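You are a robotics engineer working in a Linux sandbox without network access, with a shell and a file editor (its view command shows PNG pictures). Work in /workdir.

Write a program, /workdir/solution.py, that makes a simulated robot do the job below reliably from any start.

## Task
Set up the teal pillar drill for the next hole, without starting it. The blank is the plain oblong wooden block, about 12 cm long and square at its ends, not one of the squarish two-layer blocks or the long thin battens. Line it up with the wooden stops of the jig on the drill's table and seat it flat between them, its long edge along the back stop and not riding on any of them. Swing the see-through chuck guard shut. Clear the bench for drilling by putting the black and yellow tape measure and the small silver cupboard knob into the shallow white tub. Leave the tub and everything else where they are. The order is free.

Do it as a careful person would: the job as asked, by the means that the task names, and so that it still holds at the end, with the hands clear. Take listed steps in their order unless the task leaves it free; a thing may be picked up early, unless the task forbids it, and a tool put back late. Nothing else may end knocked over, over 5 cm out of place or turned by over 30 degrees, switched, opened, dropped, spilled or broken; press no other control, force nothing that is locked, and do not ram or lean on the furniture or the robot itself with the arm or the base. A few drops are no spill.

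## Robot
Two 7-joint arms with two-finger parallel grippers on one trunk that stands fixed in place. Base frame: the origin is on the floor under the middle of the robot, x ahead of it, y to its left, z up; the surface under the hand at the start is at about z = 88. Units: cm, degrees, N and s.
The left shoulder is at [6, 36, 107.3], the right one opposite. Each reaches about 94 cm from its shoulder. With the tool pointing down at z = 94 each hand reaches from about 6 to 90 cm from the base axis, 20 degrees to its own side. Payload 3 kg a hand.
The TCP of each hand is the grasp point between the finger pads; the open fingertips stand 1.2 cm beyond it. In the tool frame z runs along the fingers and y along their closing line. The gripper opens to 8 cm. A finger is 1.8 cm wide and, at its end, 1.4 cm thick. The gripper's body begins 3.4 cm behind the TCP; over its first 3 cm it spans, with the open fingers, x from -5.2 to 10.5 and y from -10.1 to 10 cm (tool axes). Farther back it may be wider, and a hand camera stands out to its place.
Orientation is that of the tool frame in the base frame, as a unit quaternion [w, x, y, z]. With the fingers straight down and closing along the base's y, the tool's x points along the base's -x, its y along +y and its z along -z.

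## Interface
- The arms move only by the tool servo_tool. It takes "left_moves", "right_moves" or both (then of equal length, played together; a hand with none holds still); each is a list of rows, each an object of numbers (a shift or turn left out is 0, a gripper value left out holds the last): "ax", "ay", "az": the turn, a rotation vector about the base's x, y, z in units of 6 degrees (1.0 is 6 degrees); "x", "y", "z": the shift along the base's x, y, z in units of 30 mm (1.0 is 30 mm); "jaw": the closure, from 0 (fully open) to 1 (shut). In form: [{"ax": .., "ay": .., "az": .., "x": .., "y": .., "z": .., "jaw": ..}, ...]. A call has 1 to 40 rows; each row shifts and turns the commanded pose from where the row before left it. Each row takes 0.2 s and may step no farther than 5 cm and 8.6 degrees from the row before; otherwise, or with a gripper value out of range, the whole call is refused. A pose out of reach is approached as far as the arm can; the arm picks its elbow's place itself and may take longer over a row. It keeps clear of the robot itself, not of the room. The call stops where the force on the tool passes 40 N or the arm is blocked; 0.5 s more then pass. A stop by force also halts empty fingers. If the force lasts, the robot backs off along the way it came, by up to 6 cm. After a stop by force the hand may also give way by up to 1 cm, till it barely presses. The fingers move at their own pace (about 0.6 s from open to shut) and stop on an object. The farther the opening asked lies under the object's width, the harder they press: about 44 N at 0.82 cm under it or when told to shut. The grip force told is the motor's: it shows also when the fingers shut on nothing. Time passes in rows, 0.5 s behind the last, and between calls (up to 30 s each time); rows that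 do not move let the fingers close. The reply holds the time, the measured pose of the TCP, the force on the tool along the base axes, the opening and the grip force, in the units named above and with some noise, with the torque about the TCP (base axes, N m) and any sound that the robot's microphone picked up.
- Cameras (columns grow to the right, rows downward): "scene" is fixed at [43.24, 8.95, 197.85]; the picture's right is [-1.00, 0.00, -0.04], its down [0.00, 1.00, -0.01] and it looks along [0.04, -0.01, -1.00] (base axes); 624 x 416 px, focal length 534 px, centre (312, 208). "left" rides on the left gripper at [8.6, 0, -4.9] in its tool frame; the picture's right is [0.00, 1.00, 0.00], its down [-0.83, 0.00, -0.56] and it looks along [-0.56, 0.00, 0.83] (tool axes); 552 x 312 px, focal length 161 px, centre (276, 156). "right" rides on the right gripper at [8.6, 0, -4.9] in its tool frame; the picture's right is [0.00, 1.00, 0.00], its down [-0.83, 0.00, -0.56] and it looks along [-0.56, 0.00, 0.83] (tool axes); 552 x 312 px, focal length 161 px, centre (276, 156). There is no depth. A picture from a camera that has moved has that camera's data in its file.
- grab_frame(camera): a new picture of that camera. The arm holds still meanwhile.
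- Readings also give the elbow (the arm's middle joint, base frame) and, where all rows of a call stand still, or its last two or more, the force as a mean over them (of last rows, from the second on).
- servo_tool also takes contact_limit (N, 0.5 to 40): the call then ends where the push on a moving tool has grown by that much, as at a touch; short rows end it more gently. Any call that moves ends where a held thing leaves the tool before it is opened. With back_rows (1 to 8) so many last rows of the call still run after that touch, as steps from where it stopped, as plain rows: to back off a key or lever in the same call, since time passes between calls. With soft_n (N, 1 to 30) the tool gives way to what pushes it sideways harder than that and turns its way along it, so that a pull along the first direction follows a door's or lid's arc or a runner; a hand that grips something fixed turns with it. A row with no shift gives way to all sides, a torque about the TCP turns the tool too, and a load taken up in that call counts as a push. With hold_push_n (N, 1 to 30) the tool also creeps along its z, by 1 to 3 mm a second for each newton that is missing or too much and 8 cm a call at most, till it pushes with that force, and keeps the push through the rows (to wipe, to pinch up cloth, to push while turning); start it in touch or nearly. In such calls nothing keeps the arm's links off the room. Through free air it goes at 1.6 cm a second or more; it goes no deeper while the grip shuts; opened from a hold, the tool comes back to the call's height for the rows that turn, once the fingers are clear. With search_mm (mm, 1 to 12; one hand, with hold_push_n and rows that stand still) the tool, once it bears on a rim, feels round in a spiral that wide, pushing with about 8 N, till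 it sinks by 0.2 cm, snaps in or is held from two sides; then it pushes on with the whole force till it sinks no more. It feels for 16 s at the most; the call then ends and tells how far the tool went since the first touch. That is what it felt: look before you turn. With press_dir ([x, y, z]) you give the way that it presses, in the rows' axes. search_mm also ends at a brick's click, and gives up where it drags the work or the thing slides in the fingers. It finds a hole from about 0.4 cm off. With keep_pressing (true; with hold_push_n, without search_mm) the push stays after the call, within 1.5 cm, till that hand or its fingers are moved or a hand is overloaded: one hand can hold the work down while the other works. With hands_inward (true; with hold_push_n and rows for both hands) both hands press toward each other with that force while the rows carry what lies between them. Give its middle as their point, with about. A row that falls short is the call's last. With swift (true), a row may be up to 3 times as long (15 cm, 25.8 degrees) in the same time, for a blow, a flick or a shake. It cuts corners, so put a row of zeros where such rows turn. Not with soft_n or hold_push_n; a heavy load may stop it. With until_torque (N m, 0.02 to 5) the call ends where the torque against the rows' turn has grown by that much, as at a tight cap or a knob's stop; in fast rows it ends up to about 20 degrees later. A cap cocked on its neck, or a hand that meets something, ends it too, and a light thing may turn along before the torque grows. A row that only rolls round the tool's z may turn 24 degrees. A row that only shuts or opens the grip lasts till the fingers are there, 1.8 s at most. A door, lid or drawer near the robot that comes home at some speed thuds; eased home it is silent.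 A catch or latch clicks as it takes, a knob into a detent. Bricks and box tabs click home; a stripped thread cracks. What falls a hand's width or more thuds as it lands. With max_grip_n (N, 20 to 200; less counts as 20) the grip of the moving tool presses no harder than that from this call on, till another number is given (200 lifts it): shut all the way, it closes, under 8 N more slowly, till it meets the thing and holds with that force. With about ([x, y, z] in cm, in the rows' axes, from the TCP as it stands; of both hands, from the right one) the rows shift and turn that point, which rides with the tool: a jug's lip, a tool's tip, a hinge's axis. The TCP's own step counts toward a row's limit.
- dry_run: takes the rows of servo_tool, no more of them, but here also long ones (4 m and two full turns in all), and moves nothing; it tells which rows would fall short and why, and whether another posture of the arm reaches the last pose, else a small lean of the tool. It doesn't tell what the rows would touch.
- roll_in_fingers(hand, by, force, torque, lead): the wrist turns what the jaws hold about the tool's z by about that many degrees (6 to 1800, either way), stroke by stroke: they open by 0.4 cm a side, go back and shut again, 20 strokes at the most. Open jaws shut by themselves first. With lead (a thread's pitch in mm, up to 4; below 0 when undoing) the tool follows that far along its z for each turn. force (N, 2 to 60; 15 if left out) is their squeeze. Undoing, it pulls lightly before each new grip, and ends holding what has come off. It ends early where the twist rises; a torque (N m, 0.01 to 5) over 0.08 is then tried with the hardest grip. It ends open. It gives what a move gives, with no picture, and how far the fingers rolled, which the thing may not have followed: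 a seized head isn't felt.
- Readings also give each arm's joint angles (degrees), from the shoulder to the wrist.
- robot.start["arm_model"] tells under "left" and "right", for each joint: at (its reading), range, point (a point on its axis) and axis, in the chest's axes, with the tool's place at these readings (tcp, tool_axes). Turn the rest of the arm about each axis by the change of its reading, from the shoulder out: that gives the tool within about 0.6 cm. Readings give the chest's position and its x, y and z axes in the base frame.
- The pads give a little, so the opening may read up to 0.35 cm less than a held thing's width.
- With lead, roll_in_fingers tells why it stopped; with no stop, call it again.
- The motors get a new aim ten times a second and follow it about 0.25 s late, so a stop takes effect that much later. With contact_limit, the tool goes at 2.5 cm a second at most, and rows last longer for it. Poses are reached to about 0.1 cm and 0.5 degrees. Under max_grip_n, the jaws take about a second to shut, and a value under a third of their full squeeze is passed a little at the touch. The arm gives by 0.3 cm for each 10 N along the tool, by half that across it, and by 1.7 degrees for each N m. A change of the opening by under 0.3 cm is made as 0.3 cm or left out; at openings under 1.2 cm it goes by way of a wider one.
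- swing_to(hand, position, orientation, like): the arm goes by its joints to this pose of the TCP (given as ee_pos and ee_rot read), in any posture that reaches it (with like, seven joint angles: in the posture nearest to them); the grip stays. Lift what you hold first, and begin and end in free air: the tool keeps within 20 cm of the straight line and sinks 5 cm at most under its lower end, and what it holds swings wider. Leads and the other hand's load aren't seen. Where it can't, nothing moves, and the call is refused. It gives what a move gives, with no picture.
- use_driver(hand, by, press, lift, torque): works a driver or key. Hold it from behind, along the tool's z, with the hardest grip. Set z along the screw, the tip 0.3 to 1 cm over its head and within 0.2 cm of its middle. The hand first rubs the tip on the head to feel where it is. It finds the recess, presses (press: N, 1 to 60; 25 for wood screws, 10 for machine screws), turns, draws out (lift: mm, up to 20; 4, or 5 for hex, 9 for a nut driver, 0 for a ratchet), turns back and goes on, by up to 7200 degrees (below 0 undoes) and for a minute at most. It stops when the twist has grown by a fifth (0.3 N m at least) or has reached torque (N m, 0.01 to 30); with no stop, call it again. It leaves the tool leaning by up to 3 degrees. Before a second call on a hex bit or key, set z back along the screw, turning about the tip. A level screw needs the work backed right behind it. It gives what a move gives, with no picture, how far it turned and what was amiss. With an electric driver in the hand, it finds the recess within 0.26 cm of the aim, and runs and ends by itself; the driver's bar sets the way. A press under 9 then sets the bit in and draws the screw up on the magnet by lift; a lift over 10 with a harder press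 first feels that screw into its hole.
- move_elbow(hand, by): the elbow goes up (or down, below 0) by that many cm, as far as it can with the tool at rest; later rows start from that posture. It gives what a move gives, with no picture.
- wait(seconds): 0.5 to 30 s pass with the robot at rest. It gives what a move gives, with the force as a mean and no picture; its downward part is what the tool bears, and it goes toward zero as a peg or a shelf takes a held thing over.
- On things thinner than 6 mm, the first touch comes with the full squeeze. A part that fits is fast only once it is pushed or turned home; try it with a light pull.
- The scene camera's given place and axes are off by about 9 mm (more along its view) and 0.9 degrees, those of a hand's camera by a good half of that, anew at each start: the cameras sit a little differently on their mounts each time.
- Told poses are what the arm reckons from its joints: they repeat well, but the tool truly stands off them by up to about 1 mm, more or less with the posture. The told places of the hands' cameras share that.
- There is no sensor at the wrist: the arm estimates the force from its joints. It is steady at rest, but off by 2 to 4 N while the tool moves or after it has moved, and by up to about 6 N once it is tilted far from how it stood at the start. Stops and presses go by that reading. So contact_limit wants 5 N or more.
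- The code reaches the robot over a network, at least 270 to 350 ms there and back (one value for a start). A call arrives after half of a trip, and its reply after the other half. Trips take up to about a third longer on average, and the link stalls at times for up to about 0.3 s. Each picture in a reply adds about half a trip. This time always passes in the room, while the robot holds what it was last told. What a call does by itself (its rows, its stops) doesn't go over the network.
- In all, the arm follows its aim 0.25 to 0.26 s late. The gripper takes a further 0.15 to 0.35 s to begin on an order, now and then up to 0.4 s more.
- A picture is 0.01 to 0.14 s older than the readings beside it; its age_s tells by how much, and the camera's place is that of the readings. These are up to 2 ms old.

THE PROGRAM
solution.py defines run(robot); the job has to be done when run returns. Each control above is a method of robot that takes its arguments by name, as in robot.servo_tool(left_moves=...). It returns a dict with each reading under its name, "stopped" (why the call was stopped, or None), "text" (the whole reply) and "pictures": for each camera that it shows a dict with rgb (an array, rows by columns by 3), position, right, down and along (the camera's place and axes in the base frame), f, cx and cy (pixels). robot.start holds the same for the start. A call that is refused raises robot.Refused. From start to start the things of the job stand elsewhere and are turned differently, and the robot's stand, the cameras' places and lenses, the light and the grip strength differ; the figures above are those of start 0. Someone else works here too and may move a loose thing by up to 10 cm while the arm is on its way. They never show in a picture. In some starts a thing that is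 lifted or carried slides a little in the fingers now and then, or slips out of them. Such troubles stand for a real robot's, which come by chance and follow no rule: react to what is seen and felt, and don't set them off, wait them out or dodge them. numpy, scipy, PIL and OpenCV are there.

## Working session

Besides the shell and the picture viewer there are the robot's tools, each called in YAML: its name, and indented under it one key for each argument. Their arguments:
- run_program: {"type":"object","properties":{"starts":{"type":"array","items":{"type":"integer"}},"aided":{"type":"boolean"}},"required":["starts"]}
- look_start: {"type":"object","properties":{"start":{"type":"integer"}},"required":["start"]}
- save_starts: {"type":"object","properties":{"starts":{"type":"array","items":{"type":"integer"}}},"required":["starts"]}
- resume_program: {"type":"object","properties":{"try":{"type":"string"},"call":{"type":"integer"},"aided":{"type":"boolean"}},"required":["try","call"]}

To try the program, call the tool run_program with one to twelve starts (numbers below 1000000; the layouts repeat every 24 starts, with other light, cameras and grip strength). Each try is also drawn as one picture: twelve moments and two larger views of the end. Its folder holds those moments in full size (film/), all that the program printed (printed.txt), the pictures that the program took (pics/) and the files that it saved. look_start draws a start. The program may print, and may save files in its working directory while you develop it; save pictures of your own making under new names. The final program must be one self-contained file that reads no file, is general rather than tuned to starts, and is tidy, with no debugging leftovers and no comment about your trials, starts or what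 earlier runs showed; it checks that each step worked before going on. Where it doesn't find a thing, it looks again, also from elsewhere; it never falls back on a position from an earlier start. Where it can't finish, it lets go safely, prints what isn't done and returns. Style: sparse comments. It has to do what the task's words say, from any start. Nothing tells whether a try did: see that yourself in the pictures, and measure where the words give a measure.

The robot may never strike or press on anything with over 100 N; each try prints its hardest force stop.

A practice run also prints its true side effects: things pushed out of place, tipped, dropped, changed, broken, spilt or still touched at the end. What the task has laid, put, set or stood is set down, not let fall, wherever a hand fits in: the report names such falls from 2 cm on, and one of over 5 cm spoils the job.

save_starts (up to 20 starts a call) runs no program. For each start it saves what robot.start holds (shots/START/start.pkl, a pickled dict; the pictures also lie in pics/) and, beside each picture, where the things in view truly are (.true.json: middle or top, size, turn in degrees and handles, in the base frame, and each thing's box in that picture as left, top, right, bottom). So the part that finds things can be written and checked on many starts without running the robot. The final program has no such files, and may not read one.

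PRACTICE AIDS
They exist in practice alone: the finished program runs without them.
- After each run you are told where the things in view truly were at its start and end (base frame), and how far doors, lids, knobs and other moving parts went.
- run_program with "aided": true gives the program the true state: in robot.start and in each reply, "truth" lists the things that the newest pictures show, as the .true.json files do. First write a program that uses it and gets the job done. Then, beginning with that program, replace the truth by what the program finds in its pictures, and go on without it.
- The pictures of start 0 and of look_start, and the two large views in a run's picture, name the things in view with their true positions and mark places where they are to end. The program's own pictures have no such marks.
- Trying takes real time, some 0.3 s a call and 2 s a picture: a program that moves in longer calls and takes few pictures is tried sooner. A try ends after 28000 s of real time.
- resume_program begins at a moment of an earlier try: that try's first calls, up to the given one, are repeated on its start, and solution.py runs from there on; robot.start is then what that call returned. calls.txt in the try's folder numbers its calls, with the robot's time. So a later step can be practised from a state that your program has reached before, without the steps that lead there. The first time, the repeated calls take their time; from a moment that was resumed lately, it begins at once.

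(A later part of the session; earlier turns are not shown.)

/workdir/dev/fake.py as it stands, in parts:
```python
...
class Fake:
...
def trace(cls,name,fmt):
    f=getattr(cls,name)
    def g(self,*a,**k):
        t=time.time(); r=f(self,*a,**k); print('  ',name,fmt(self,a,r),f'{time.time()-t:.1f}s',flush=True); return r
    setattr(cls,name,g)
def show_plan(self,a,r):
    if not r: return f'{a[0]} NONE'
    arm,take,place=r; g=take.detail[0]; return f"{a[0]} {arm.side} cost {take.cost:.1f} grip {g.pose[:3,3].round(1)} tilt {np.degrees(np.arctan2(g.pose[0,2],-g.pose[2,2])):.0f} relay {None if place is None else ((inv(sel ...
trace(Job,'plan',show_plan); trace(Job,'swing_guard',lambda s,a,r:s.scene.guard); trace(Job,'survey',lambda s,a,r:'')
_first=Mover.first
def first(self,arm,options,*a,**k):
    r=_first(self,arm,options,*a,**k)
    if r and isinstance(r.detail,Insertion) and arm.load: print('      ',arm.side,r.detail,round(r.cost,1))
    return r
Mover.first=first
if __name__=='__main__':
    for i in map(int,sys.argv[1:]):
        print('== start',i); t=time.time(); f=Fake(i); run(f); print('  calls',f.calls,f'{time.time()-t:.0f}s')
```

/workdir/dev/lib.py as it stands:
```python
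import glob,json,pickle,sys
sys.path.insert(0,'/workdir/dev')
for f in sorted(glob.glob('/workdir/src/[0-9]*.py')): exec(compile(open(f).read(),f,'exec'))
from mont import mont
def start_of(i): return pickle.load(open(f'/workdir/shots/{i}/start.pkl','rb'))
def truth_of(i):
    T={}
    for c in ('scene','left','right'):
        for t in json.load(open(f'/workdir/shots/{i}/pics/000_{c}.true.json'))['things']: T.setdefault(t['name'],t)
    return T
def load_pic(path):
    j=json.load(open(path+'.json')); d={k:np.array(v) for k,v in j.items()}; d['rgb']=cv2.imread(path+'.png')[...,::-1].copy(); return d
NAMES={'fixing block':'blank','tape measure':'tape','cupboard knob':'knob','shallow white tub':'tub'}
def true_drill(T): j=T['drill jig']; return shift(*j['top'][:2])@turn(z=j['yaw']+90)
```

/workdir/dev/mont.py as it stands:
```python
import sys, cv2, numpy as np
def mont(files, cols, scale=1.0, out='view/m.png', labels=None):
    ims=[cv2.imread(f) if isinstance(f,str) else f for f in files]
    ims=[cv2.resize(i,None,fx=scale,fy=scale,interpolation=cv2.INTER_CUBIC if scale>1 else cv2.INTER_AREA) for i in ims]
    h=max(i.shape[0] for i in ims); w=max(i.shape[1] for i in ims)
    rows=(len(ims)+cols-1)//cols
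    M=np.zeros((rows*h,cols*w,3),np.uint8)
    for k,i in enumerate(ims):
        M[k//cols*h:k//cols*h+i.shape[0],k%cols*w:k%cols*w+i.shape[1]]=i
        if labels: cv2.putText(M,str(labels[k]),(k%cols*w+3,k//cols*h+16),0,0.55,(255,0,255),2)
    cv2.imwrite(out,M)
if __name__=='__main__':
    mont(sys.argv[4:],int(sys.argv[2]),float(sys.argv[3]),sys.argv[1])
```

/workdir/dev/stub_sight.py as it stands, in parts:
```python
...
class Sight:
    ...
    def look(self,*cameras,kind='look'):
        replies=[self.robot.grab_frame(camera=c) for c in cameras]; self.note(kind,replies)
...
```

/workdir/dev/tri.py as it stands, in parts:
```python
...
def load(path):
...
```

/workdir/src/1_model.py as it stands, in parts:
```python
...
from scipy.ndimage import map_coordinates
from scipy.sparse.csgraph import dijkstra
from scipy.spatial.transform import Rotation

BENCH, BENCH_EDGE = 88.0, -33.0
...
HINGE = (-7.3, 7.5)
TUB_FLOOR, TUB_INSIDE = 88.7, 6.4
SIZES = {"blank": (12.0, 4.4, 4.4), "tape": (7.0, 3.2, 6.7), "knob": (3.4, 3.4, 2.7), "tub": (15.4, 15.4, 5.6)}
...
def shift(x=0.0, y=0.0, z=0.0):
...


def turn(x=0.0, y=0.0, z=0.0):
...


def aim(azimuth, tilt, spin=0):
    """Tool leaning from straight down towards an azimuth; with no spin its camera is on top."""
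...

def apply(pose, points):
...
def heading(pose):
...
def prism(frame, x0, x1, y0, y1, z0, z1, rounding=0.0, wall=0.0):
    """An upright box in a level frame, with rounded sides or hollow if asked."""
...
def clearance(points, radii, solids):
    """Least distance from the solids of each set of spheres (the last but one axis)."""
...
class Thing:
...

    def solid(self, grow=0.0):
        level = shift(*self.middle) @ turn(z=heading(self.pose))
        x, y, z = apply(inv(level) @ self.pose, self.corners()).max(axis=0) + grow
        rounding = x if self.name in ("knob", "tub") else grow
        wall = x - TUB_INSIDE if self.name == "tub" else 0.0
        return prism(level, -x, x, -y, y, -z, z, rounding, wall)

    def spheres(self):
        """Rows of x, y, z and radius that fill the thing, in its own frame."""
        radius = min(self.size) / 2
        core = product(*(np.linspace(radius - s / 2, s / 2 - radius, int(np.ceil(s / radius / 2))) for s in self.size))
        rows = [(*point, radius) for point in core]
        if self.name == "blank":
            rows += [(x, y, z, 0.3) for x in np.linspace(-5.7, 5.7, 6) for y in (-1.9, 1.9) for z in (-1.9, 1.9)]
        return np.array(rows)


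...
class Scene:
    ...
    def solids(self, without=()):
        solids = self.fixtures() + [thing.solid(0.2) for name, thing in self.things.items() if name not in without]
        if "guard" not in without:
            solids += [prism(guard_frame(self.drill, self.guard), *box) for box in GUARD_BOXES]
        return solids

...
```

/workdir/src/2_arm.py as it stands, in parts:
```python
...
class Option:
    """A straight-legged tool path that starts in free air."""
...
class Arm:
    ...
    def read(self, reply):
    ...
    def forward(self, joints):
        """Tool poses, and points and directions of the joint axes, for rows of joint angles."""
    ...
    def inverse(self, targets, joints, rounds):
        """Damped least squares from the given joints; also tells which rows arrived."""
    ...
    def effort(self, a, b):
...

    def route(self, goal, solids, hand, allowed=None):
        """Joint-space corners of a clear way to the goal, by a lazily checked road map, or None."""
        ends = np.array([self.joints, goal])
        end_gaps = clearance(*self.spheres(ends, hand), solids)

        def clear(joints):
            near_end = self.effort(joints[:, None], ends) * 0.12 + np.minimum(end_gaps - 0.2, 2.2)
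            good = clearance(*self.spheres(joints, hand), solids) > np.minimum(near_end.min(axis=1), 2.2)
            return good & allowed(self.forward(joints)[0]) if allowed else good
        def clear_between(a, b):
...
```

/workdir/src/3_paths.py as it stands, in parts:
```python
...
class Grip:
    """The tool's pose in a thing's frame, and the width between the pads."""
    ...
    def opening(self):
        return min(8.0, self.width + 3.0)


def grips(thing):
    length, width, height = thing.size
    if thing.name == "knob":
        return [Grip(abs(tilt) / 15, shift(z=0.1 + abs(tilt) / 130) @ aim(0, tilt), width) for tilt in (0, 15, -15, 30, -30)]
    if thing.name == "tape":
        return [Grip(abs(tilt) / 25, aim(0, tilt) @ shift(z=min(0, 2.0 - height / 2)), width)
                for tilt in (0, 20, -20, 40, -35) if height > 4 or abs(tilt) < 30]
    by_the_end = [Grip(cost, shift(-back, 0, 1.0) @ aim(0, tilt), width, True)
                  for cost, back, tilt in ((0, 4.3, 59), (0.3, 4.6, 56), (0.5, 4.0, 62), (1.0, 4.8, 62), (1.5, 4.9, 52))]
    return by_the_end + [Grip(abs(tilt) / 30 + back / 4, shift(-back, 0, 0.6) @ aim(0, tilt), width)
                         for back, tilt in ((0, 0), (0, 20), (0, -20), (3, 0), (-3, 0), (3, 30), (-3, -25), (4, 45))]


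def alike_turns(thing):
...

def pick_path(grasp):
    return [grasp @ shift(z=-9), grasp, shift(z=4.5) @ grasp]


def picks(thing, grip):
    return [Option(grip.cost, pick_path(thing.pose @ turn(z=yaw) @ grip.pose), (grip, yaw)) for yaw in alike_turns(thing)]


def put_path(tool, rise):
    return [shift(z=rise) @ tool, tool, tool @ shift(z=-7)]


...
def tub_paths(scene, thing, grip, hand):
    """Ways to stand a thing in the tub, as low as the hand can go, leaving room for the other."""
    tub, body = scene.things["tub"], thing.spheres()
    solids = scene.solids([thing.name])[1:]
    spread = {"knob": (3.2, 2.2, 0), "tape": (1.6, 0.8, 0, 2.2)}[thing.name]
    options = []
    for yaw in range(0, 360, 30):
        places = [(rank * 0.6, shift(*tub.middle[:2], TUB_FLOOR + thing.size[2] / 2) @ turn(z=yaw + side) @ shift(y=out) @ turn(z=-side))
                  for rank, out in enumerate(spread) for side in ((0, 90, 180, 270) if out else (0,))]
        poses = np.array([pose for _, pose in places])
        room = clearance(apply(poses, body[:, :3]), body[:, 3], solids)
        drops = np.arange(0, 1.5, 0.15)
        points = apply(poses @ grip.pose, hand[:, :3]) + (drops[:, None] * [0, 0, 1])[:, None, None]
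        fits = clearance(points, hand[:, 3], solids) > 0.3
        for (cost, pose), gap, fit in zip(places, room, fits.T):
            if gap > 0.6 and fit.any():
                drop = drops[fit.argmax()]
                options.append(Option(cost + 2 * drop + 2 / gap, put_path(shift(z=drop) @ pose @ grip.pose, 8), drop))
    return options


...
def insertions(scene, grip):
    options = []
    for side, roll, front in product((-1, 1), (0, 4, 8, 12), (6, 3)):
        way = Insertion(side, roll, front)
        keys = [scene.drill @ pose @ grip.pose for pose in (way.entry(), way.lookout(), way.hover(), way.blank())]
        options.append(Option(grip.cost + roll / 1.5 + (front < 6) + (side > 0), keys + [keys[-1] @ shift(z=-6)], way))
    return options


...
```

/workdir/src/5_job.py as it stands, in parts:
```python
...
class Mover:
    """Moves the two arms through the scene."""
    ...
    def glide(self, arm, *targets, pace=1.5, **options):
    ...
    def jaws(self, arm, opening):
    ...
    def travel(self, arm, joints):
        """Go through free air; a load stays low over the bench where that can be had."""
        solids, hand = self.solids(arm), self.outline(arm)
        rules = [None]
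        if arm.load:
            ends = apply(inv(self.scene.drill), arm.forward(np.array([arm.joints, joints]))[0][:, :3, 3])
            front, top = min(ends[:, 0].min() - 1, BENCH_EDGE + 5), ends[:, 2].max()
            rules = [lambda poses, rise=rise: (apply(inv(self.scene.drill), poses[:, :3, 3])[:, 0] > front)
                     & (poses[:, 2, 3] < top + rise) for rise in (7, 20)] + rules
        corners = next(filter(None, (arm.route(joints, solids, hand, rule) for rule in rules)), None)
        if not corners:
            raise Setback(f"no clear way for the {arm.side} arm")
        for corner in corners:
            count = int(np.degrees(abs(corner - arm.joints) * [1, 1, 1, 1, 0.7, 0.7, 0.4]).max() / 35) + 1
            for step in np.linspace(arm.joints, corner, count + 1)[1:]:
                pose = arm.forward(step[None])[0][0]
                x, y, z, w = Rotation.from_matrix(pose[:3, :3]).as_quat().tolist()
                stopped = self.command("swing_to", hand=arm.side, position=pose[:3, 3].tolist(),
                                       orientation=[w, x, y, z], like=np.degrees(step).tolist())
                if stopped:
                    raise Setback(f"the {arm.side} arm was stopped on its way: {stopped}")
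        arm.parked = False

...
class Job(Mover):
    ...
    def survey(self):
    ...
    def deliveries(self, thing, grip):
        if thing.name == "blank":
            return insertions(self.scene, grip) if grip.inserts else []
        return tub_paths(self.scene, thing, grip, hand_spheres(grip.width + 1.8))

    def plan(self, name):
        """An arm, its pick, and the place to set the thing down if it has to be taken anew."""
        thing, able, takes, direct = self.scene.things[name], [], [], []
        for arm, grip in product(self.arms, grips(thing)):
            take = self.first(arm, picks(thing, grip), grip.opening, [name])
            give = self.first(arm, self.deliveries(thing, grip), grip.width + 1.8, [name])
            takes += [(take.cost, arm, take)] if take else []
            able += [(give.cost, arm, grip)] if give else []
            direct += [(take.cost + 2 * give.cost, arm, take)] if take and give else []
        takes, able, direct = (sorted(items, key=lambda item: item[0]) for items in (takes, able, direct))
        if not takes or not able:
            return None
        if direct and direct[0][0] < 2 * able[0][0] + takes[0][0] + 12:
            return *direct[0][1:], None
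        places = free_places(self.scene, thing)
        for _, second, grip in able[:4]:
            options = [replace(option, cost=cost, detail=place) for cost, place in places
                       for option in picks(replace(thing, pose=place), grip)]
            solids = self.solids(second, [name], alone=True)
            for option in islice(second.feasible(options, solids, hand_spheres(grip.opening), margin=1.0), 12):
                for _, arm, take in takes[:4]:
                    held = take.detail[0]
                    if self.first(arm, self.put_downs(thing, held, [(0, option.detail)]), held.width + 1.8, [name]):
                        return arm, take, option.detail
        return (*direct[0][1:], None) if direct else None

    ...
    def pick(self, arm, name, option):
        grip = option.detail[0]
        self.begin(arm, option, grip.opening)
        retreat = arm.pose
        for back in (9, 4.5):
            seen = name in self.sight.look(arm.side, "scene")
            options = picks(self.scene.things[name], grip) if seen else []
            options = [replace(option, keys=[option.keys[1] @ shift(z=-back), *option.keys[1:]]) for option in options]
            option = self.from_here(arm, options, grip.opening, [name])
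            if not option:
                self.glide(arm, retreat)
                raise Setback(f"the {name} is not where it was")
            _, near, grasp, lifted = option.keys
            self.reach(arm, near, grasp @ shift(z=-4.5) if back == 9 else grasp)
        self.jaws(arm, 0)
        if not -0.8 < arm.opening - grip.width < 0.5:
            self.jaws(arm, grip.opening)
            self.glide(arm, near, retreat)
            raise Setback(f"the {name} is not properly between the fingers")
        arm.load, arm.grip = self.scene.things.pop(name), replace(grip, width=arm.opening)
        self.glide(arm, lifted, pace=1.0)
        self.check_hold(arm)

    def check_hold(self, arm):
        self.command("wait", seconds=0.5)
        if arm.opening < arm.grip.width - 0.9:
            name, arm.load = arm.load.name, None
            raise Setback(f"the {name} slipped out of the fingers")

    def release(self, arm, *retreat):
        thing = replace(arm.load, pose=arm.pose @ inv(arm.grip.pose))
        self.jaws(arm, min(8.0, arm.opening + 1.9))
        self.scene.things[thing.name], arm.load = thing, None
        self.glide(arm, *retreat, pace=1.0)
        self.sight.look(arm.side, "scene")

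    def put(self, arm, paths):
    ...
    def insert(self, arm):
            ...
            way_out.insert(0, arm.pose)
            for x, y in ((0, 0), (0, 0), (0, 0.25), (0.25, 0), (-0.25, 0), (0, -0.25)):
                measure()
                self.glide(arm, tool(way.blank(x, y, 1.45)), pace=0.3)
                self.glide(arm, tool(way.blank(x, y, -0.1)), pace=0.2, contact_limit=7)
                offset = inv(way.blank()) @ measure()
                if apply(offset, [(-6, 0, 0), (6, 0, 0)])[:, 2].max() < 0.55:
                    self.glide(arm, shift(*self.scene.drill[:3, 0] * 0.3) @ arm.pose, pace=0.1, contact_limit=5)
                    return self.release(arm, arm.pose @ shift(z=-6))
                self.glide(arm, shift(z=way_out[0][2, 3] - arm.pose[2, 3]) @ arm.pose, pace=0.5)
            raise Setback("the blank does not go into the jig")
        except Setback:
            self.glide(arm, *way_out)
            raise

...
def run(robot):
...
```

```bash
cd /workdir; cat > dev/t1.py <<'E'
exec(open('/workdir/dev/fake.py').read().split("if __name__")[0])
f=Fake(0); j=Job(f); j.survey(); t=j.scene.things['tape']; del j.scene.things['blank']
for arm in j.arms:
  for g in grips(t):
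    d=j.deliveries(t,g); print(arm.side,len(d),j.first(arm,picks(t,g),g.opening,['tape']) is not None,j.first(arm,d,5,['tape']) is not None)
print(t.spheres())
E
python dev/t1.py
```

```text
   survey  0.4s
right 132 False True
right 132 False True
right 132 False True
right 132 True True
right 118 False True
left 132 False True
left 132 False True
left 132 False True
left 132 True True
left 118 False True
[[-1.9   0.   -1.75  1.6 ]
 [-1.9   0.    0.    1.6 ]
 [-1.9   0.    1.75  1.6 ]
 [ 0.    0.   -1.75  1.6 ]
 [ 0.    0.    0.    1.6 ]
 [ 0.    0.    1.75  1.6 ]
 [ 1.9   0.   -1.75  1.6 ]
 [ 1.9   0.    0.    1.6 ]
 [ 1.9   0.    1.75  1.6 ]]
```

```bash
cd /workdir; python - <<'E'
exec(open('/workdir/dev/lib.py').read())
ims=[]
for i in (2,5,14,19,0,3):
    s=start_of(i); c=s['pictures']['scene']
    for t in json.load(open(f'/workdir/shots/{i}/pics/000_scene.true.json'))['things']:
        if t['name']=='shallow white tub' and 'box' in t:
            l,tp,r,b=t['box']; cx,cy=(l+r)//2,(tp+b)//2
            im=cv2.getRectSubPix(c['rgb'][...,::-1].copy(),(120,120),(cx,cy)); ims.append(im)
mont(ims,3,4,'view/a.png')
E
ls runs/003_start0/pics/*.png runs/004_start0/pics/*.png | tr '\n' ' '
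```

```text
runs/003_start0/pics/000_left.png runs/003_start0/pics/000_right.png runs/003_start0/pics/000_scene.png runs/003_start0/pics/002_right.png runs/003_start0/pics/006_right.png runs/003_start0/pics/008_right.png runs/003_start0/pics/010_right.png runs/003_start0/pics/012_scene.png runs/003_start0/pics/014_right.png runs/003_start0/pics/017_right.png runs/003_start0/pics/019_left.png runs/003_start0/pics/022_left.png runs/003_start0/pics/024_left.png runs/003_start0/pics/027_left.png runs/003_start0/pics/028_scene.png runs/003_start0/pics/030_left.png runs/004_start0/pics/000_left.png runs/004_start0/pics/000_right.png runs/004_start0/pics/000_scene.png runs/004_start0/pics/004_left.png runs/004_start0/pics/006_left.png runs/004_start0/pics/008_left.png runs/004_start0/pics/011_left.png runs/004_start0/pics/013_left.png runs/004_start0/pics/016_left.png runs/004_start0/pics/020_left.png runs/004_start0/pics/023_left.png runs/004_start0/pics/025_left.png runs/004_start0/pics/028_left.png runs/004_start0/pics/030_left.png runs/004_start0/pics/033_left.png runs/004_start0/pics/035_left.png 
```

View /workdir/view/a.png

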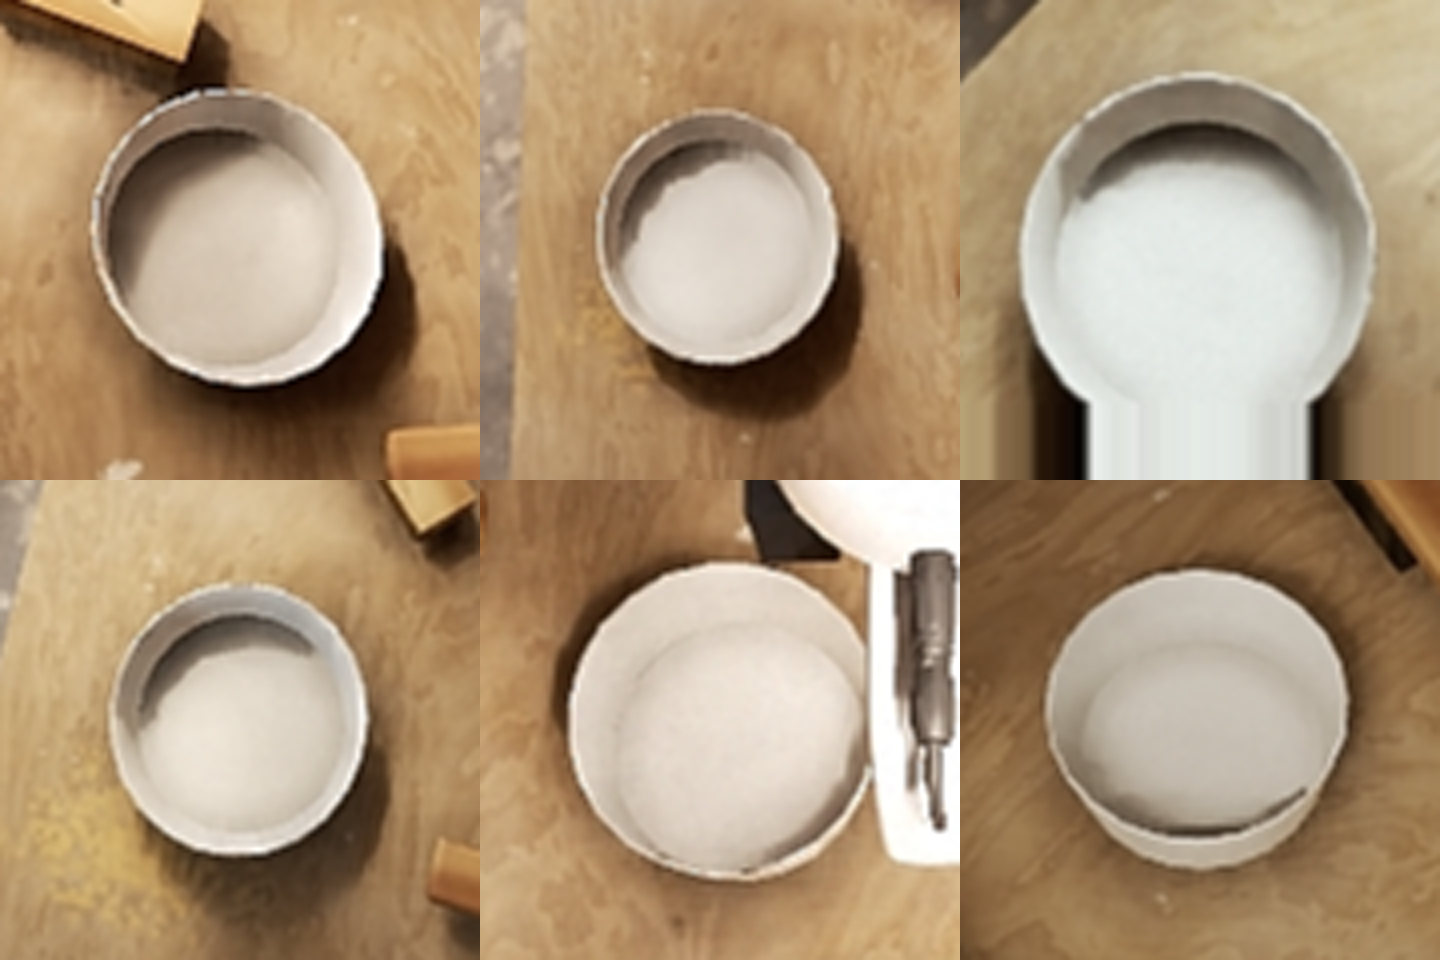

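```bash
cd /workdir; python - <<'E'
p='/workdir/src/2_arm.py'; s=open(p).read()
s=s[:s.index("    def route(")]+'''    def route(self, goal, solids, hand, fence=None):
        """Joint-space corners of a clear way to the goal, or None. A fence moves tool points to where they may be."""
        ends = np.array([self.joints, goal])
        end_gaps = clearance(*self.spheres(ends, hand), solids)
        fence = fence or (lambda points: points)

        def clear(joints):
            margin = (self.effort(joints[:, None], ends) * 0.08 + end_gaps - 0.15).min(axis=1)
            points = self.forward(joints)[0][:, :3, 3]
            return (clearance(*self.spheres(joints, hand), solids) > np.minimum(margin, 2.0)) & (norm(fence(points) - points, axis=1) < 2)

        def advance(a, b):
            """The farthest clear point from a towards b, and whether that is b."""
            line = np.linspace(a, b, int(self.effort(a, b) / 1.5) + 2)
            for i in range(1, len(line), 24):
                good = clear(line[i:i + 24])
                if not good.all():
                    return line[max(i + good.argmin() - 3, 0)], False
            return b, True

        if advance(*ends)[1]:
            return [goal]
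        count = 900
        line = ends[0] + self.random.uniform(-0.3, 1.3, (count, 1)).clip(0, 1) * (ends[1] - ends[0])
        spread = self.random.uniform(0.1, 1, (count, 1)) * np.linspace(0.4, 1.2, count)[:, None]
        samples = np.clip(line + self.random.normal(size=(count, 7)) * spread, self.low, self.high)
        poses, points = self.forward(samples)[0], self.forward(line)[0][:, :3, 3]
        inward = (self.shoulder - points) * [1, 1, 0] * self.random.uniform(-0.1, 0.4, (count, 1))
        poses[:, :3, 3] = fence(points + inward + (self.random.normal(size=(count, 3)) * 10 + [0, 0, 10]) * spread)
        samples = self.inverse(poses, samples, 8)[0]
        trees = [[[ends[0]]], [[ends[1]]]]
        for i, target in enumerate(samples[clear(samples)]):
            ways = {}
            for k in (i % 2, 1 - i % 2):
                near = trees[k][self.effort(np.array([way[-1] for way in trees[k]]), target).argmin()]
                target, arrived = advance(near[-1], target)
                ways[k] = near + [target]
                trees[k].append(ways[k])
            if arrived:
                return self.shorten(ways[0] + ways[1][-2::-1], lambda a, b: advance(a, b)[1])[1:]

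    def shorten(self, way, clear_between):
        for _ in range(40):
            if len(way) > 2:
                i, k = sorted(self.random.choice(len(way) - 1, 2, replace=False))
                a, b = (way[n] + self.random.uniform() * (way[n + 1] - way[n]) for n in (i, k))
                if clear_between(a, b):
                    way = way[:i + 1] + [a, b] + way[k + 1:]
        corners = [0]
        while corners[-1] < len(way) - 1:
            i = corners[-1]
            corners.append(next(k for k in range(len(way) - 1, i, -1) if k == i + 1 or clear_between(way[i], way[k])))
        return [way[i] for i in corners]


'''
open(p,'w').write(s)
p='/workdir/src/1_model.py'; s=open(p).read()
s=s.replace("from scipy.sparse.csgraph import dijkstra\n","")
s=s.replace("TUB_FLOOR, TUB_INSIDE = 88.7, 6.4","TUB_FLOOR, TUB_INSIDE, TUB_RIM = 88.7, 6.5, 7.5")
a=s.index("    def solid(self"); b=s.index("    def spheres(self)")
s=s[:a]+'''    def solids(self):
        level = shift(*self.middle) @ turn(z=heading(self.pose))
        x, y, z = apply(inv(level) @ self.pose, self.corners()).max(axis=0)
        if self.name == "tub":
            return [prism(level, -x, x, -y, y, *span, x, x - inside) for span, inside in (((-z, 0.6), TUB_INSIDE), ((0, z), 6.9))]
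        return [prism(level, -x, x, -y, y, -z, z, x if self.name == "knob" else 0.0)]

'''+s[b:]
s=s.replace("[thing.solid(0.2) for name, thing in self.things.items() if name not in without]","[solid for name, thing in self.things.items() if name not in without for solid in thing.solids()]")
open(p,'w').write(s)
p='/workdir/src/3_paths.py'; s=open(p).read()
s=s.replace('''        return [Grip(abs(tilt) / 25, aim(0, tilt) @ shift(z=min(0, 2.0 - height / 2)), width)
                for tilt in (0, 20, -20, 40, -35) if height > 4 or abs(tilt) < 30]
''','''        return [Grip(abs(tilt) / 25, aim(0, tilt) @ shift(z=min(0, 2.0 - height / 2)), width)
                for tilt in (0, 20, -20, 40, -35, 55) if height > 4 or abs(tilt) < 30]
''')
a=s.index("def pick_path"); b=s.index("def put_path")
s=s[:a]+'''def picks(scene, thing, grip):
    """Ways to take a thing. The tape may be met askew, as the closing jaws turn it."""
    skews = (0, 25, -25) if thing.name == "tape" and grip.width < 4 else (0,)
    options = []
    for yaw, skew, out in product(alike_turns(thing), skews, (0, 3)):
        grasp = thing.pose @ turn(z=yaw + skew) @ grip.pose
        lifted = shift(*(-out * scene.drill[:3, 0] + [0, 0, 4.5])) @ grasp
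        options.append(Option(grip.cost + abs(skew) / 6 + out, [grasp @ shift(z=-9), grasp, lifted], grip))
    return options


'''+s[b:]
s=s.replace('''{"knob": (3.2, 2.2, 0), "tape": (1.6, 0.8, 0, 2.2)}''','''{"knob": (3.4, 2.8, 2.0), "tape": (1.6, 2.2, 0.8, 0)}''')
s=s.replace("for yaw in range(0, 360, 30):\n        places","for yaw in range(0, 360, 20):\n        places")
s=s.replace("((0, 90, 180, 270) if out else (0,))","range(0, 360 if out else 1, 45)")
s=s.replace("keys + [keys[-1] @ shift(z=-6)], way","keys + [keys[-1] @ shift(z=-6), keys[0]], way")
open(p,'w').write(s)
p='/workdir/src/5_job.py'; s=open(p).read()
a=s.index("        rules = [None]"); b=s.index("        if not corners:")
s=s[:a]+'''        fences = [None]
        if arm.load:
            drill = self.scene.drill
            ends = apply(inv(drill), arm.forward(np.array([arm.joints, joints]))[0][:, :3, 3])
            front, top = min(*ends[:, 0], BENCH_EDGE + 7), ends[:, 2].max()
            fences = [lambda points, rise=rise: apply(drill, apply(inv(drill), points).clip([front, -200, 0], [40, 200, top + rise]))
                      for rise in (5, 18)] + fences
        corners = next(filter(None, (arm.route(joints, solids, hand, fence) for fence in fences)), None)
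'''+s[b:]
s=s.replace("picks(thing, grip)","picks(self.scene, thing, grip)").replace("picks(replace(thing, pose=place), grip)","picks(self.scene, replace(thing, pose=place), grip)").replace("picks(self.scene.things[name], grip)","picks(self.scene, self.scene.things[name], grip)")
s=s.replace("replace(option, cost=cost, detail=place)","replace(option, cost=cost + option.cost, detail=place)")
s=s.replace("take.detail[0]","take.detail").replace("option.detail[0]","option.detail")
s=s.replace("grip.width + 1.8","grip.parted").replace("held.width + 1.8","held.parted")
s=s.replace("self.jaws(arm, min(8.0, arm.opening + 1.9))","self.jaws(arm, arm.grip.parted)")
s=s.replace("arm.load, arm.grip = self.scene.things.pop(name), replace(grip, width=arm.opening)","arm.load, arm.grip = self.scene.things.pop(name), grip")
s=s.replace("if arm.opening < arm.grip.width - 0.9:","if arm.opening < arm.grip.width - 1.0:")
s=s.replace('''        self.glide(arm, *retreat, pace=1.0)
        self.sight.look(arm.side, "scene")
''','''        self.glide(arm, away, pace=1.0)
        self.sight.look(arm.side, "scene")
''').replace("def release(self, arm, *retreat):","def release(self, arm, away):")
s=s.replace('''                    return self.release(arm, arm.pose @ shift(z=-6))
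''','''                    self.release(arm, arm.pose @ shift(z=-6))
                    return self.glide(arm, way_out[-1])
''')
open(p,'w').write(s)
p='/workdir/src/3_paths.py'; s=open(p).read()
s=s.replace('''        return min(8.0, self.width + 3.0)
''','''        return min(8.0, self.width + 3.0)

    @property
    def parted(self):
        return min(8.0, self.width + 1.3)
''')
open(p,'w').write(s)
p='/workdir/dev/fake.py'; s=open(p).read()
s=s.replace("take.detail[0]","take.detail")
s=s.replace("_first=Mover.first","""_route=Arm.route
def route(self,goal,solids,hand,fence=None):
    t=time.time(); r=_route(self,goal,solids,hand,fence)
    if r is None or time.time()-t>2: print('      route',r and len(r),bool(fence),f'{time.time()-t:.1f}s',np.degrees(self.joints).round(),np.degrees(goal).round())
    return r
Arm.route=route
_first=Mover.first""")
s=s.replace("if __name__=='__main__':","""_print=print; seen_setbacks=[]
def print(*a,**k):
    if a and 'in hand' in str(a[0]): return
    _print(*a,**k)
    if a and a[0]=='Setback:':
        seen_setbacks.append(1)
        if len(seen_setbacks)>2: raise KeyboardInterrupt
if __name__=='__main__':""")
s=s.replace("f=Fake(i); run(f); print('  calls',f.calls,f'{time.time()-t:.0f}s')","""f=Fake(i); seen_setbacks.clear()
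        try: run(f)
        except KeyboardInterrupt: print('GAVE UP')
        print('  calls',f.calls,f'{time.time()-t:.0f}s')""")
open(p,'w').write(s)
E
export OMP_NUM_THREADS=1; (timeout 550 python dev/fake.py 0 1 2 3 > /tmp/a.txt 2>&1 &  timeout 550 python dev/fake.py 5 6 9 11 > /tmp/b.txt 2>&1; wait); cat /tmp/a.txt /tmp/b.txt
```

```text
== start 0
   survey  0.6s
   plan blank left cost 0.8 grip [3.  0.  0.6] tilt 0 relay (array([-20., -22.]), 0) 2.3s
      release blank [-20.  -22.   89.8]
   plan blank right cost 2.7 grip [-4.3  0.   1. ] tilt 59 relay None 2.4s
       right Insertion(side=-1, roll=0, front=6) 6.2
      release blank [  0.3  -0.  104.1]
   plan knob right cost 4.3 grip [0.  0.  0.2] tilt 15 relay None 2.5s
      release knob [-18.1 -40.   90.8]
   plan tape right cost 8.5 grip [0.8 0.  1.1] tilt -35 relay None 2.9s
      release tape [-15.  -36.3  91.7]
   swing_guard 0 1.2s
The drill is set up.
  calls 117 15s
== start 1
   survey  0.6s
   plan blank right cost 3.0 grip [3.  0.  0.6] tilt 0 relay (array([-24., -22.]), 0) 2.1s
      release blank [-24.  -22.   89.8]
   plan blank right cost 2.2 grip [-4.3  0.   1. ] tilt 59 relay None 2.3s
       right Insertion(side=-1, roll=0, front=6) 6.7
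      release blank [  0.3   0.  104.1]
   plan knob right cost 3.2 grip [0.  0.  0.2] tilt 15 relay None 2.7s
      release knob [-22.3 -41.3  90.8]
   plan tape right cost 1.4 grip [0.  0.  1.4] tilt 0 relay None 3.3s
      release tape [-21.2 -36.5  91.7]
   swing_guard 0 0.8s
The drill is set up.
  calls 107 15s
== start 2
   survey  0.5s
   plan blank left cost 2.4 grip [3.  0.  0.6] tilt -25 relay (array([-14., -22.]), 0) 1.7s
      release blank [-14.  -22.   89.8]
   plan blank left cost 1.6 grip [-4.3  0.   1. ] tilt 59 relay None 1.5s
       left Insertion(side=1, roll=0, front=6) 6.0
      route None True 1.0s [ -46.   -5.   34.  149. -124.   31.  -32.] [-99.  19.  23. 101.  41.  96.  51.]
      route None True 1.1s [ -46.   -5.   34.  149. -124.   31.  -32.] [-99.  19.  23. 101.  41.  96.  51.]
      release blank [  0.3   0.  104.1]
   plan knob left cost 5.8 grip [0.  0.  0.3] tilt 30 relay None 1.7s
      route None True 2.0s [-90. -24.  39. 161.  64.  49.  58.] [-120.  -56.  102.  110.   46.   42. -152.]
      route None True 2.2s [-90. -24.  39. 161.  64.  49.  58.] [-120.  -56.  102.  110.   46.   42. -152.]
      release knob [ -6.2 -36.6  91.4]
   plan tape left cost 5.4 grip [0.  0.  1.4] tilt 0 relay None 2.0s
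      release tape [-11.1 -37.6  91.6]
   swing_guard 0 1.3s
The drill is set up.
  calls 121 20s
== start 3
   survey  0.8s
   plan blank right cost 2.6 grip [-4.3  0.   1. ] tilt 59 relay None 2.0s
       right Insertion(side=-1, roll=0, front=6) 5.1
      release blank [  0.3   0.  104.1]
   plan knob right cost 3.1 grip [0.  0.  0.1] tilt 0 relay None 2.3s
      release knob [  9.8 -32.4  90.5]
   plan tape right cost 1.5 grip [0.  0.  1.4] tilt 0 relay None 2.6s
      release tape [  4.8 -32.5  91.7]
Setback: the guard is out of reach
Setback: the guard is out of reach
Setback: the guard is out of reach
GAVE UP
  calls 82 15s
== start 5
   survey  1.0s
   plan blank left cost 4.0 grip [-4.3  0.   1. ] tilt 59 relay None 2.1s
       left Insertion(side=1, roll=0, front=6) 7.0
      route None True 0.9s [  20.   63.   42.   62. -104.   65.  -79.] [  5.  28. -21.  89.  65.  92.  59.]
      route None True 1.0s [  20.   63.   42.   62. -104.   65.  -79.] [  5.  28. -21.  89.  65.  92.  59.]
      release blank [  0.3  -0.  104.1]
   plan knob right cost 7.9 grip [0.  0.  0.1] tilt 0 relay None 2.3s
      release knob [-17.9 -53.1  90.5]
   plan tape right cost 1.6 grip [0.  0.  1.4] tilt 0 relay None 2.7s
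      release tape [-20.1 -48.7  91.7]
   swing_guard 0 0.7s
The drill is set up.
  calls 101 15s
== start 6
   survey  0.6s
   plan blank right cost 5.7 grip [0.  0.  0.6] tilt 20 relay (array([-14., -22.]), 0) 1.2s
      release blank [-14.  -22.   89.8]
   plan blank left cost 3.1 grip [-4.3  0.   1. ] tilt 59 relay None 2.0s
       left Insertion(side=1, roll=4, front=6) 13.1
      release blank [  0.2   0.  104.2]
   plan knob right cost 6.3 grip [0.  0.  0.1] tilt 0 relay None 2.6s
      release knob [-14.4 -44.9  90.5]
   plan tape right cost 2.9 grip [0.5 0.  1.3] tilt -20 relay None 2.8s
      release tape [-14.5 -40.1  91.7]
   swing_guard 0 0.8s
The drill is set up.
  calls 128 15s
== start 9
   survey  0.3s
   plan blank right cost 2.2 grip [3.  0.  0.6] tilt 0 relay (array([-24., -27.]), 40) 1.5s
      release blank [-24.  -27.   89.8]
   plan blank right cost 8.4 grip [-4.  0.  1.] tilt 62 relay None 1.5s
       right Insertion(side=-1, roll=0, front=6) 5.5
      release blank [  0.3  -0.  104.1]
   plan knob right cost 2.8 grip [0.  0.  0.1] tilt 0 relay None 2.0s
      release knob [ -9.2 -37.2  90.5]
   plan tape right cost 1.7 grip [0.  0.  1.4] tilt 0 relay None 2.3s
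      release tape [ -8.2 -42.   91.6]
   swing_guard 0 1.2s
      route 3 False 3.3s [ 114.   29. -130.  132.  -10.   24.   42.] [-50. -50.   0. 128.   0. 100.   0.]
The drill is set up.
  calls 117 15s
== start 11
   survey  0.3s
   plan blank right cost 4.3 grip [0.  0.  0.6] tilt 0 relay (array([-14., -27.]), 20) 1.3s
      release blank [-14.  -27.   89.8]
   plan blank right cost 1.9 grip [-4.3  0.   1. ] tilt 59 relay None 1.9s
       right Insertion(side=-1, roll=0, front=6) 4.8
      release blank [  0.3  -0.  104.1]
   plan knob right cost 1.8 grip [0.  0.  0.1] tilt 0 relay None 2.3s
      release knob [  0.4 -35.   90.5]
   plan tape right cost 3.9 grip [0.5 0.  1.3] tilt -20 relay None 2.3s
      release tape [  5.2 -37.7  91.6]
Setback: the guard is out of reach
Setback: the guard is out of reach
Setback: the guard is out of reach
GAVE UP
  calls 96 16s
```

```bash
cd /workdir; cat > dev/trace.py <<'E'


import time as _time
def _trace():
    command = Mover.command
    def traced(self, control, **a):
        r = command(self, control, **a)
        arm = next((x for x in self.arms if x.side == a.get('hand') or x.side + '_moves' in a), None)
        if arm is not None and self.scene.drill is not None:
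            extra = ''
            if control == 'swing_to':
                extra = f"dq {abs(np.degrees(arm.joints) - a['like']).max():.0f}"
            elif control == 'servo_tool':
                extra = f"lim {a.get('contact_limit')} rows {len(a[arm.side + '_moves'])}"
            heard = [l for l in self.robot.last_text.split('\n') if 'sound' in l.lower() or 'hear' in l.lower()] if hasattr(self.robot, 'last_text') else ''
            print(f"    {control[:5]} {arm.side[0]} {(inv(self.scene.drill) @ arm.pose)[:3, 3].round(2)} w {arm.opening:.2f} F {arm.force.round(0)} {extra} {r or ''} {heard or ''}")
        return r
    Mover.command = traced
    for name in ('survey', 'plan', 'pick', 'put', 'insert', 'swing_guard', 'park', 'inspect', 'release', 'nudge', 'lay_askew'):
        def wrap(f, name=name):
            def g(self, *a, **k):
                if not (name == 'park' and a[0].parked):
                    print(name, *[x.side if isinstance(x, Arm) else x for x in a if isinstance(x, (str, Arm))])
                return f(self, *a, **k)
            return g
        if hasattr(Job, name): setattr(Job, name, wrap(getattr(Job, name)))
_trace()
class _Spy:
    def __init__(s, robot): s._r = robot; s.last_text = ''
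    def __getattr__(s, n):
        v = getattr(s._r, n)
        if n in ('servo_tool', 'swing_to', 'wait'):
            def g(**a):
                r = v(**a); s.last_text = r['text']; return r
            return g
        return v
_run = run
def run(robot):
    _run(_Spy(robot))
E
cat > build.sh <<'E'
#!/bin/bash
cd /workdir
case $1 in
 stub) cat src/1_model.py src/2_arm.py src/3_paths.py dev/stub_sight.py src/5_job.py dev/trace.py > solution.py;;
 trace) cat src/[0-9]*.py dev/trace.py dev/record.py > solution.py;;
 *) cat src/[0-9]*.py > solution.py;;
esac
python -m py_compile solution.py; wc -l solution.py
E
chmod +x build.sh; ./build.sh stub
```

```text
1011 solution.py
```

run_program:
  starts: [0]
  aided: true

```text
start 0: the program ran to its end; ended at 260 s after 182 calls; force stops 0; side effects: none; picture: runs/006_start0/film.png
truly, at the start (base frame, cm): fixing block middle [56.3, -2.2, 90.2], turned 45.0 degrees; drill jig top [76.0, 15.0, 102.0], turned -90.0 degrees; chuck guard middle [60.0, 21.6, 120.4], turned to 90.0 degrees (shut 0.0, open 100.0); tape measure middle [53.6, 11.9, 91.3], turned -70.0 degrees; shallow white tub middle [59.6, -22.1, 90.8], turned -9.0 degrees; cupboard knob middle [50.3, 26.1, 89.3], turned 32.0 degrees; drill start button middle [66.9, 17.2, 133.2], slid to -0.0 (shut 0.0, open 0.4); drill stop button middle [66.9, 12.8, 133.2], slid to -0.0 (shut 0.0, open 0.4); drill feed lever middle [76.2, 4.7, 138.2], turned to -0.0 degrees (shut 0.0, open 95.0); drill quill middle [76.0, 15.0, 128.3], slid to -0.0 (shut 0.0, open 6.5); drill chuck middle [76.0, 15.0, 120.4], turned to 0.0 degrees (shut 0.0, open 360.0); drill speed dial middle [82.0, 22.7, 133.5], turned to 0.0 degrees (shut 0.0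, open 90.0)
truly, at the end (base frame, cm): fixing block middle [45.3, -7.8, 90.2], turned 46.0 degrees; drill jig top [76.0, 15.0, 102.0], turned -90.0 degrees; chuck guard middle [60.0, 21.6, 120.4], turned to 90.0 degrees (shut 0.0, open 100.0); tape measure middle [53.6, 11.9, 91.3], turned -70.0 degrees; shallow white tub middle [59.6, -22.1, 90.8], turned -9.0 degrees; cupboard knob middle [50.3, 26.1, 89.3], turned 32.0 degrees; drill stop button middle [66.9, 12.8, 133.2], slid to -0.0 (shut 0.0, open 0.4); drill start button middle [66.9, 17.2, 133.2], slid to -0.0 (shut 0.0, open 0.4)
truly, parts that move: chuck guard turns from 0 (shut) to 100 (open) degrees: 90 at the start, 90 to 90 on the way, 90 at the end; drill start button slides from 0 (shut) to 4 (open) mm: -0 at the start, -0 to -0 on the way, -0 at the end; drill stop button slides from 0 (shut) to 4 (open) mm: -0 at the start, -0 to -0 on the way, -0 at the end; drill feed lever turns from 0 (shut) to 95 (open) degrees: -0 at the start, -0 to -0 on the way, -0 at the end; drill quill slides from 0 (shut) to 65 (open) mm: -0 at the start, -0 to -0 on the way, -0 at the end; drill chuck turns from 0 (shut) to 360 (open) degrees: 0 at the start, 0 to 0 on the way, 0 at the end; drill speed dial turns from 0 (shut) to 90 (open) degrees: 0 at the start, 0 to 0 on the way, 0 at the end; first block hole bottom slides from 0 (shut) to 24 (open) mm: 0 at the start, 0 to 0 on the way, 0 at the end
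ipped out of the fingers
plan blank
pick left blank
park right
    swing r [-17.55 -56.39 113.63] w 0.00 F [-0.  2. -1.] dq 2  
    swing r [-37.38 -75.29 124.02] w 0.00 F [ 0.  1. -1.] dq 0  
    swing r [-53.01 -71.28 129.56] w 0.00 F [ 1. -0.  0.] dq 2  
    servo l [-53.    41.29 129.62] w 7.37 F [ 1. -0.  1.] lim None rows 2  
    swing l [-39.55  27.9  134.89] w 7.37 F [-0. -0.  2.] dq 3  
    swing l [-29.47   7.55 130.56] w 7.37 F [0. 1. 2.] dq 12  
    swing l [-28.08 -14.23 116.12] w 7.37 F [-0.  0.  3.] dq 2  
Setback: swing_to was refused: it found no way there; nothing moved
plan blank
pick left blank
    swing l [-31.49 -23.4  105.34] w 7.37 F [-0. -0.  4.] dq 1  
Setback: swing_to was refused: it found no way there; nothing moved
plan blank
pick left blank
Setback: swing_to was refused: it found no way there; nothing moved
plan blank
pick left blank
Setback: swing_to was refused: it found no way there; nothing moved
plan blank
pick left blank
Setback: swing_to was refused: it found no way there; nothing moved
plan blank
pick left blank
Setback: swing_to was refused: it found no way there; nothing moved
plan blank
pick left blank
Setback: swing_to was refused: it found no way there; nothing moved
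plan blank
pick left blank
Setback: swing_to was refused: it found no way there; nothing moved
plan blank
pick left blank
Setback: swing_to was refused: it found no way there; nothing moved
plan blank
pick left blank
Setback: swing_to was refused: it found no way there; nothing moved
plan blank
pick left blank
Setback: swing_to was refused: it found no way there; nothing moved
plan blank
pick left blank
Setback: swing_to was refused: it found no way there; nothing moved
plan blank
pick left blank
Setback: swing_to was refused: it found no way there; nothing moved
plan blank
pick left blank
Setback: swing_to was refused: it found no way there; nothing moved
plan blank
pick left blank
Setback: swing_to was refused: it found no way there; nothing moved
plan blank
pick left blank
Setback: swing_to was refused: it found no way there; nothing moved
plan blank
pick left blank
Setback: swing_to was refused: it found no way there; nothing moved
plan blank
pick left blank
Setback: swing_to was refused: it found no way there; nothing moved
plan blank
pick left blank
Setback: swing_to was refused: it found no way there; nothing moved
plan blank
pick left blank
Setback: swing_to was refused: it found no way there; nothing moved
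Not done: blank, knob, tape, guard
```

```bash
cd /workdir; head -120 runs/006_start0/printed.txt
```

```text
survey
park right
    swing r [-34.93 -57.26 133.47] w 8.00 F [-0. -1. -1.] dq 0  
    swing r [-52.99 -71.3  129.58] w 8.00 F [-0. -0.  1.] dq 2  
park left
    swing l [-39.68  29.82 135.62] w 8.00 F [ 0. -0.  0.] dq 0  
    swing l [-52.95  41.23 129.56] w 8.00 F [ 2. -0.  3.] dq 2  
inspect
    swing r [-50.97 -71.22 135.75] w 8.00 F [ 1.  1. -0.] dq 0  
    swing r [-33.78 -60.66 138.45] w 8.00 F [-0.  1. -2.] dq 32  
    swing r [-19.34 -36.91 129.32] w 8.00 F [-1.  1. -4.] dq 0  
    swing r [-24.3   -8.27 110.2 ] w 8.00 F [ 0.  1. -3.] dq 0  
    swing r [-26.59  -3.99 108.25] w 8.00 F [ 0.  2. -3.] dq 1  
inspect
park right
    swing r [-26.8   -5.58 108.79] w 8.00 F [ 1.  1. -1.] dq 1  
    swing r [-19.06 -31.08 124.57] w 8.00 F [ 1.  0. -2.] dq 1  
    swing r [-27.47 -54.59 132.18] w 8.00 F [-0.  2. -2.] dq 5  
    swing r [-41.66 -67.1  130.9 ] w 8.00 F [ 1.  0. -1.] dq 2  
    swing r [-52.94 -71.2  129.65] w 8.00 F [-1. -1. -0.] dq 2  
    swing l [-37.36  23.57 133.04] w 8.00 F [0. 1. 2.] dq 1  
    swing l [-29.35   8.45 131.2 ] w 8.00 F [-1.  1.  2.] dq 4  
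    swing l [-22.96  -5.94 121.94] w 8.00 F [0. 1. 3.] dq 3  
    swing l [-19.92  -9.79 115.39] w 8.00 F [-1.  2.  2.] dq 2  
plan blank
pick left blank
    servo l [-19.93  -9.74 115.41] w 7.41 F [-1.  2.  1.] lim None rows 2  
    swing l [-21.86 -19.35  99.75] w 7.41 F [1. 2. 1.] dq 1  
    servo l [-21.74 -19.27  95.41] w 7.41 F [ 1. -1.  1.] lim 14 rows 5  
    servo l [-21.87 -19.34  90.83] w 7.41 F [1. 0. 2.] lim 14 rows 5  
    servo l [-21.88 -19.33  90.81] w 4.41 F [1. 0. 2.] lim None rows 2  
    servo l [-21.84 -19.38  95.27] w 4.41 F [ 1.  0. -1.] lim None rows 5  
put left
    swing l [-23.06 -22.06  95.83] w 4.41 F [ 1.  2. -2.] dq 1  
    servo l [-23.04 -21.98  93.35] w 4.41 F [1. 1. 0.] lim 7 rows 4  
    servo l [-23.04 -22.05  91.89] w 4.37 F [-0.  1.  1.] lim 6 rows 12 stopped in row 9 (left hand): the force on the tool changed by as much as was asked; the commanded pose now lies on the row's line, as far along as the tool got 
release left
    servo l [-23.03 -22.03  91.89] w 5.66 F [ 0. -0.  1.] lim None rows 2  
    servo l [-23.   -21.99  97.81] w 5.66 F [ 1. -1. -1.] lim None rows 6  
plan blank
pick right blank
park left
    swing l [-23.26 -11.88 105.54] w 5.66 F [ 0. -1.  1.] dq 3  
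    swing l [-27.14  -1.94 113.57] w 5.66 F [ 0. -1. -0.] dq 3  
    swing l [-33.28  20.31 126.93] w 5.66 F [ 0. -0.  1.] dq 0  
    swing l [-53.02  41.28 129.64] w 5.66 F [ 1. -0.  0.] dq 2  
    servo r [-53.02 -71.24 129.61] w 7.41 F [-2. -1. -0.] lim None rows 2  
    swing r [-37.14 -71.54 125.95] w 7.41 F [ 1.  0. -3.] dq 1  
    swing r [-20.7  -50.52 115.63] w 7.41 F [-0. -1. -3.] dq 2  
    swing r [-32.34 -21.97  95.76] w 7.41 F [ 1. -1. -1.] dq 2  
    servo r [-28.47 -22.03  93.59] w 7.41 F [-2. -0. -2.] lim 14 rows 4  
    servo r [-24.56 -21.98  91.19] w 7.41 F [-2. -1. -2.] lim 14 rows 5  
    servo r [-24.58 -21.97  91.21] w 4.41 F [-4. -1.  1.] lim None rows 2  
    servo r [-24.58 -22.03  95.73] w 3.04 F [-1. -1. -2.] lim None rows 5 stopped in row 5 (right hand): the held thing left the tool; the commanded pose is now the measured one 
Setback: the blank slipped out of the fingers
plan blank
pick right blank
    servo r [-24.58 -22.03  95.72] w 7.45 F [-1. -1. -2.] lim None rows 2  
    swing r [-27.03 -21.95  95.55] w 7.45 F [-1. -0. -1.] dq 4  
    swing r [-32.53 -23.07  95.79] w 7.45 F [ 1.  2. -2.] dq 2  
    servo r [-28.64 -23.13  93.56] w 7.45 F [-1.  0. -1.] lim 14 rows 4  
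    servo r [-24.82 -23.06  91.23] w 7.45 F [ 1. -0.  0.] lim 14 rows 5  
    servo r [-24.75 -23.1   91.23] w 4.41 F [-0. -0.  1.] lim None rows 2  
    servo r [-24.87 -23.12  95.63] w 4.41 F [-2.  1. -3.] lim None rows 5  
insert right
    swing r [-26.74 -21.14  97.51] w 4.41 F [-0.  0. -2.] dq 4  
    swing r [-25.43 -18.72 100.74] w 4.41 F [ 0. -0. -2.] dq 2  
    swing r [-23.24 -17.03 104.63] w 4.41 F [-0.  0. -2.] dq 3  
    swing r [-22.34 -16.91 106.41] w 1.09 F [-1. -1. -0.] dq 21 stopped (right hand): the held thing left the tool; the commanded pose is now the measured one 
Setback: the right arm was stopped on its way: stopped (right hand): the held thing left the tool; the commanded pose is now the measured one
put right
    swing r [-24.26 -18.67 100.88] w 0.00 F [-0. -1. -0.] dq 4  
    swing r [-24.79 -20.5   98.18] w 0.00 F [ 1. -1. -1.] dq 3  
    swing r [-24.5  -21.63  96.42] w 0.00 F [-0.  0. -1.] dq 5  
    swing r [-24.27 -22.03  96.22] w 0.00 F [-1.  0. -2.] dq 6  
Setback: the blank slipped out of the fingers
plan blank
pick left blank
park right
    swing r [-17.55 -56.39 113.63] w 0.00 F [-0.  2. -1.] dq 2  
    swing r [-37.38 -75.29 124.02] w 0.00 F [ 0.  1. -1.] dq 0  
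    swing r [-53.01 -71.28 129.56] w 0.00 F [ 1. -0.  0.] dq 2  
    servo l [-53.    41.29 129.62] w 7.37 F [ 1. -0.  1.] lim None rows 2  
    swing l [-39.55  27.9  134.89] w 7.37 F [-0. -0.  2.] dq 3  
    swing l [-29.47   7.55 130.56] w 7.37 F [0. 1. 2.] dq 12  
    swing l [-28.08 -14.23 116.12] w 7.37 F [-0.  0.  3.] dq 2  
Setback: swing_to was refused: it found no way there; nothing moved
plan blank
pick left blank
    swing l [-31.49 -23.4  105.34] w 7.37 F [-0. -0.  4.] dq 1  
Setback: swing_to was refused: it found no way there; nothing moved
plan blank
pick left blank
Setback: swing_to was refused: it found no way there; nothing moved
plan blank
pick left blank
Setback: swing_to was refused: it found no way there; nothing moved
plan blank
pick left blank
Setback: swing_to was refused: it found no way there; nothing moved
plan blank
pick left blank
Setback: swing_to was refused: it found no way there; nothing moved
plan blank
pick left blank
Setback: swing_to was refused: it found no way there; nothing moved
plan blank
pick left blank
Setback: swing_to was refused: it found no way there; nothing moved
plan blank
pick left blank
Setback: swing_to was refused: it found no way there; nothing moved
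plan blank
pick left blank
Setback: swing_to was refused: it found no way there; nothing moved
plan blank
pick left blank
Setback: swing_to was refused: it found no way there; nothing moved
plan blank
pick left blank
```

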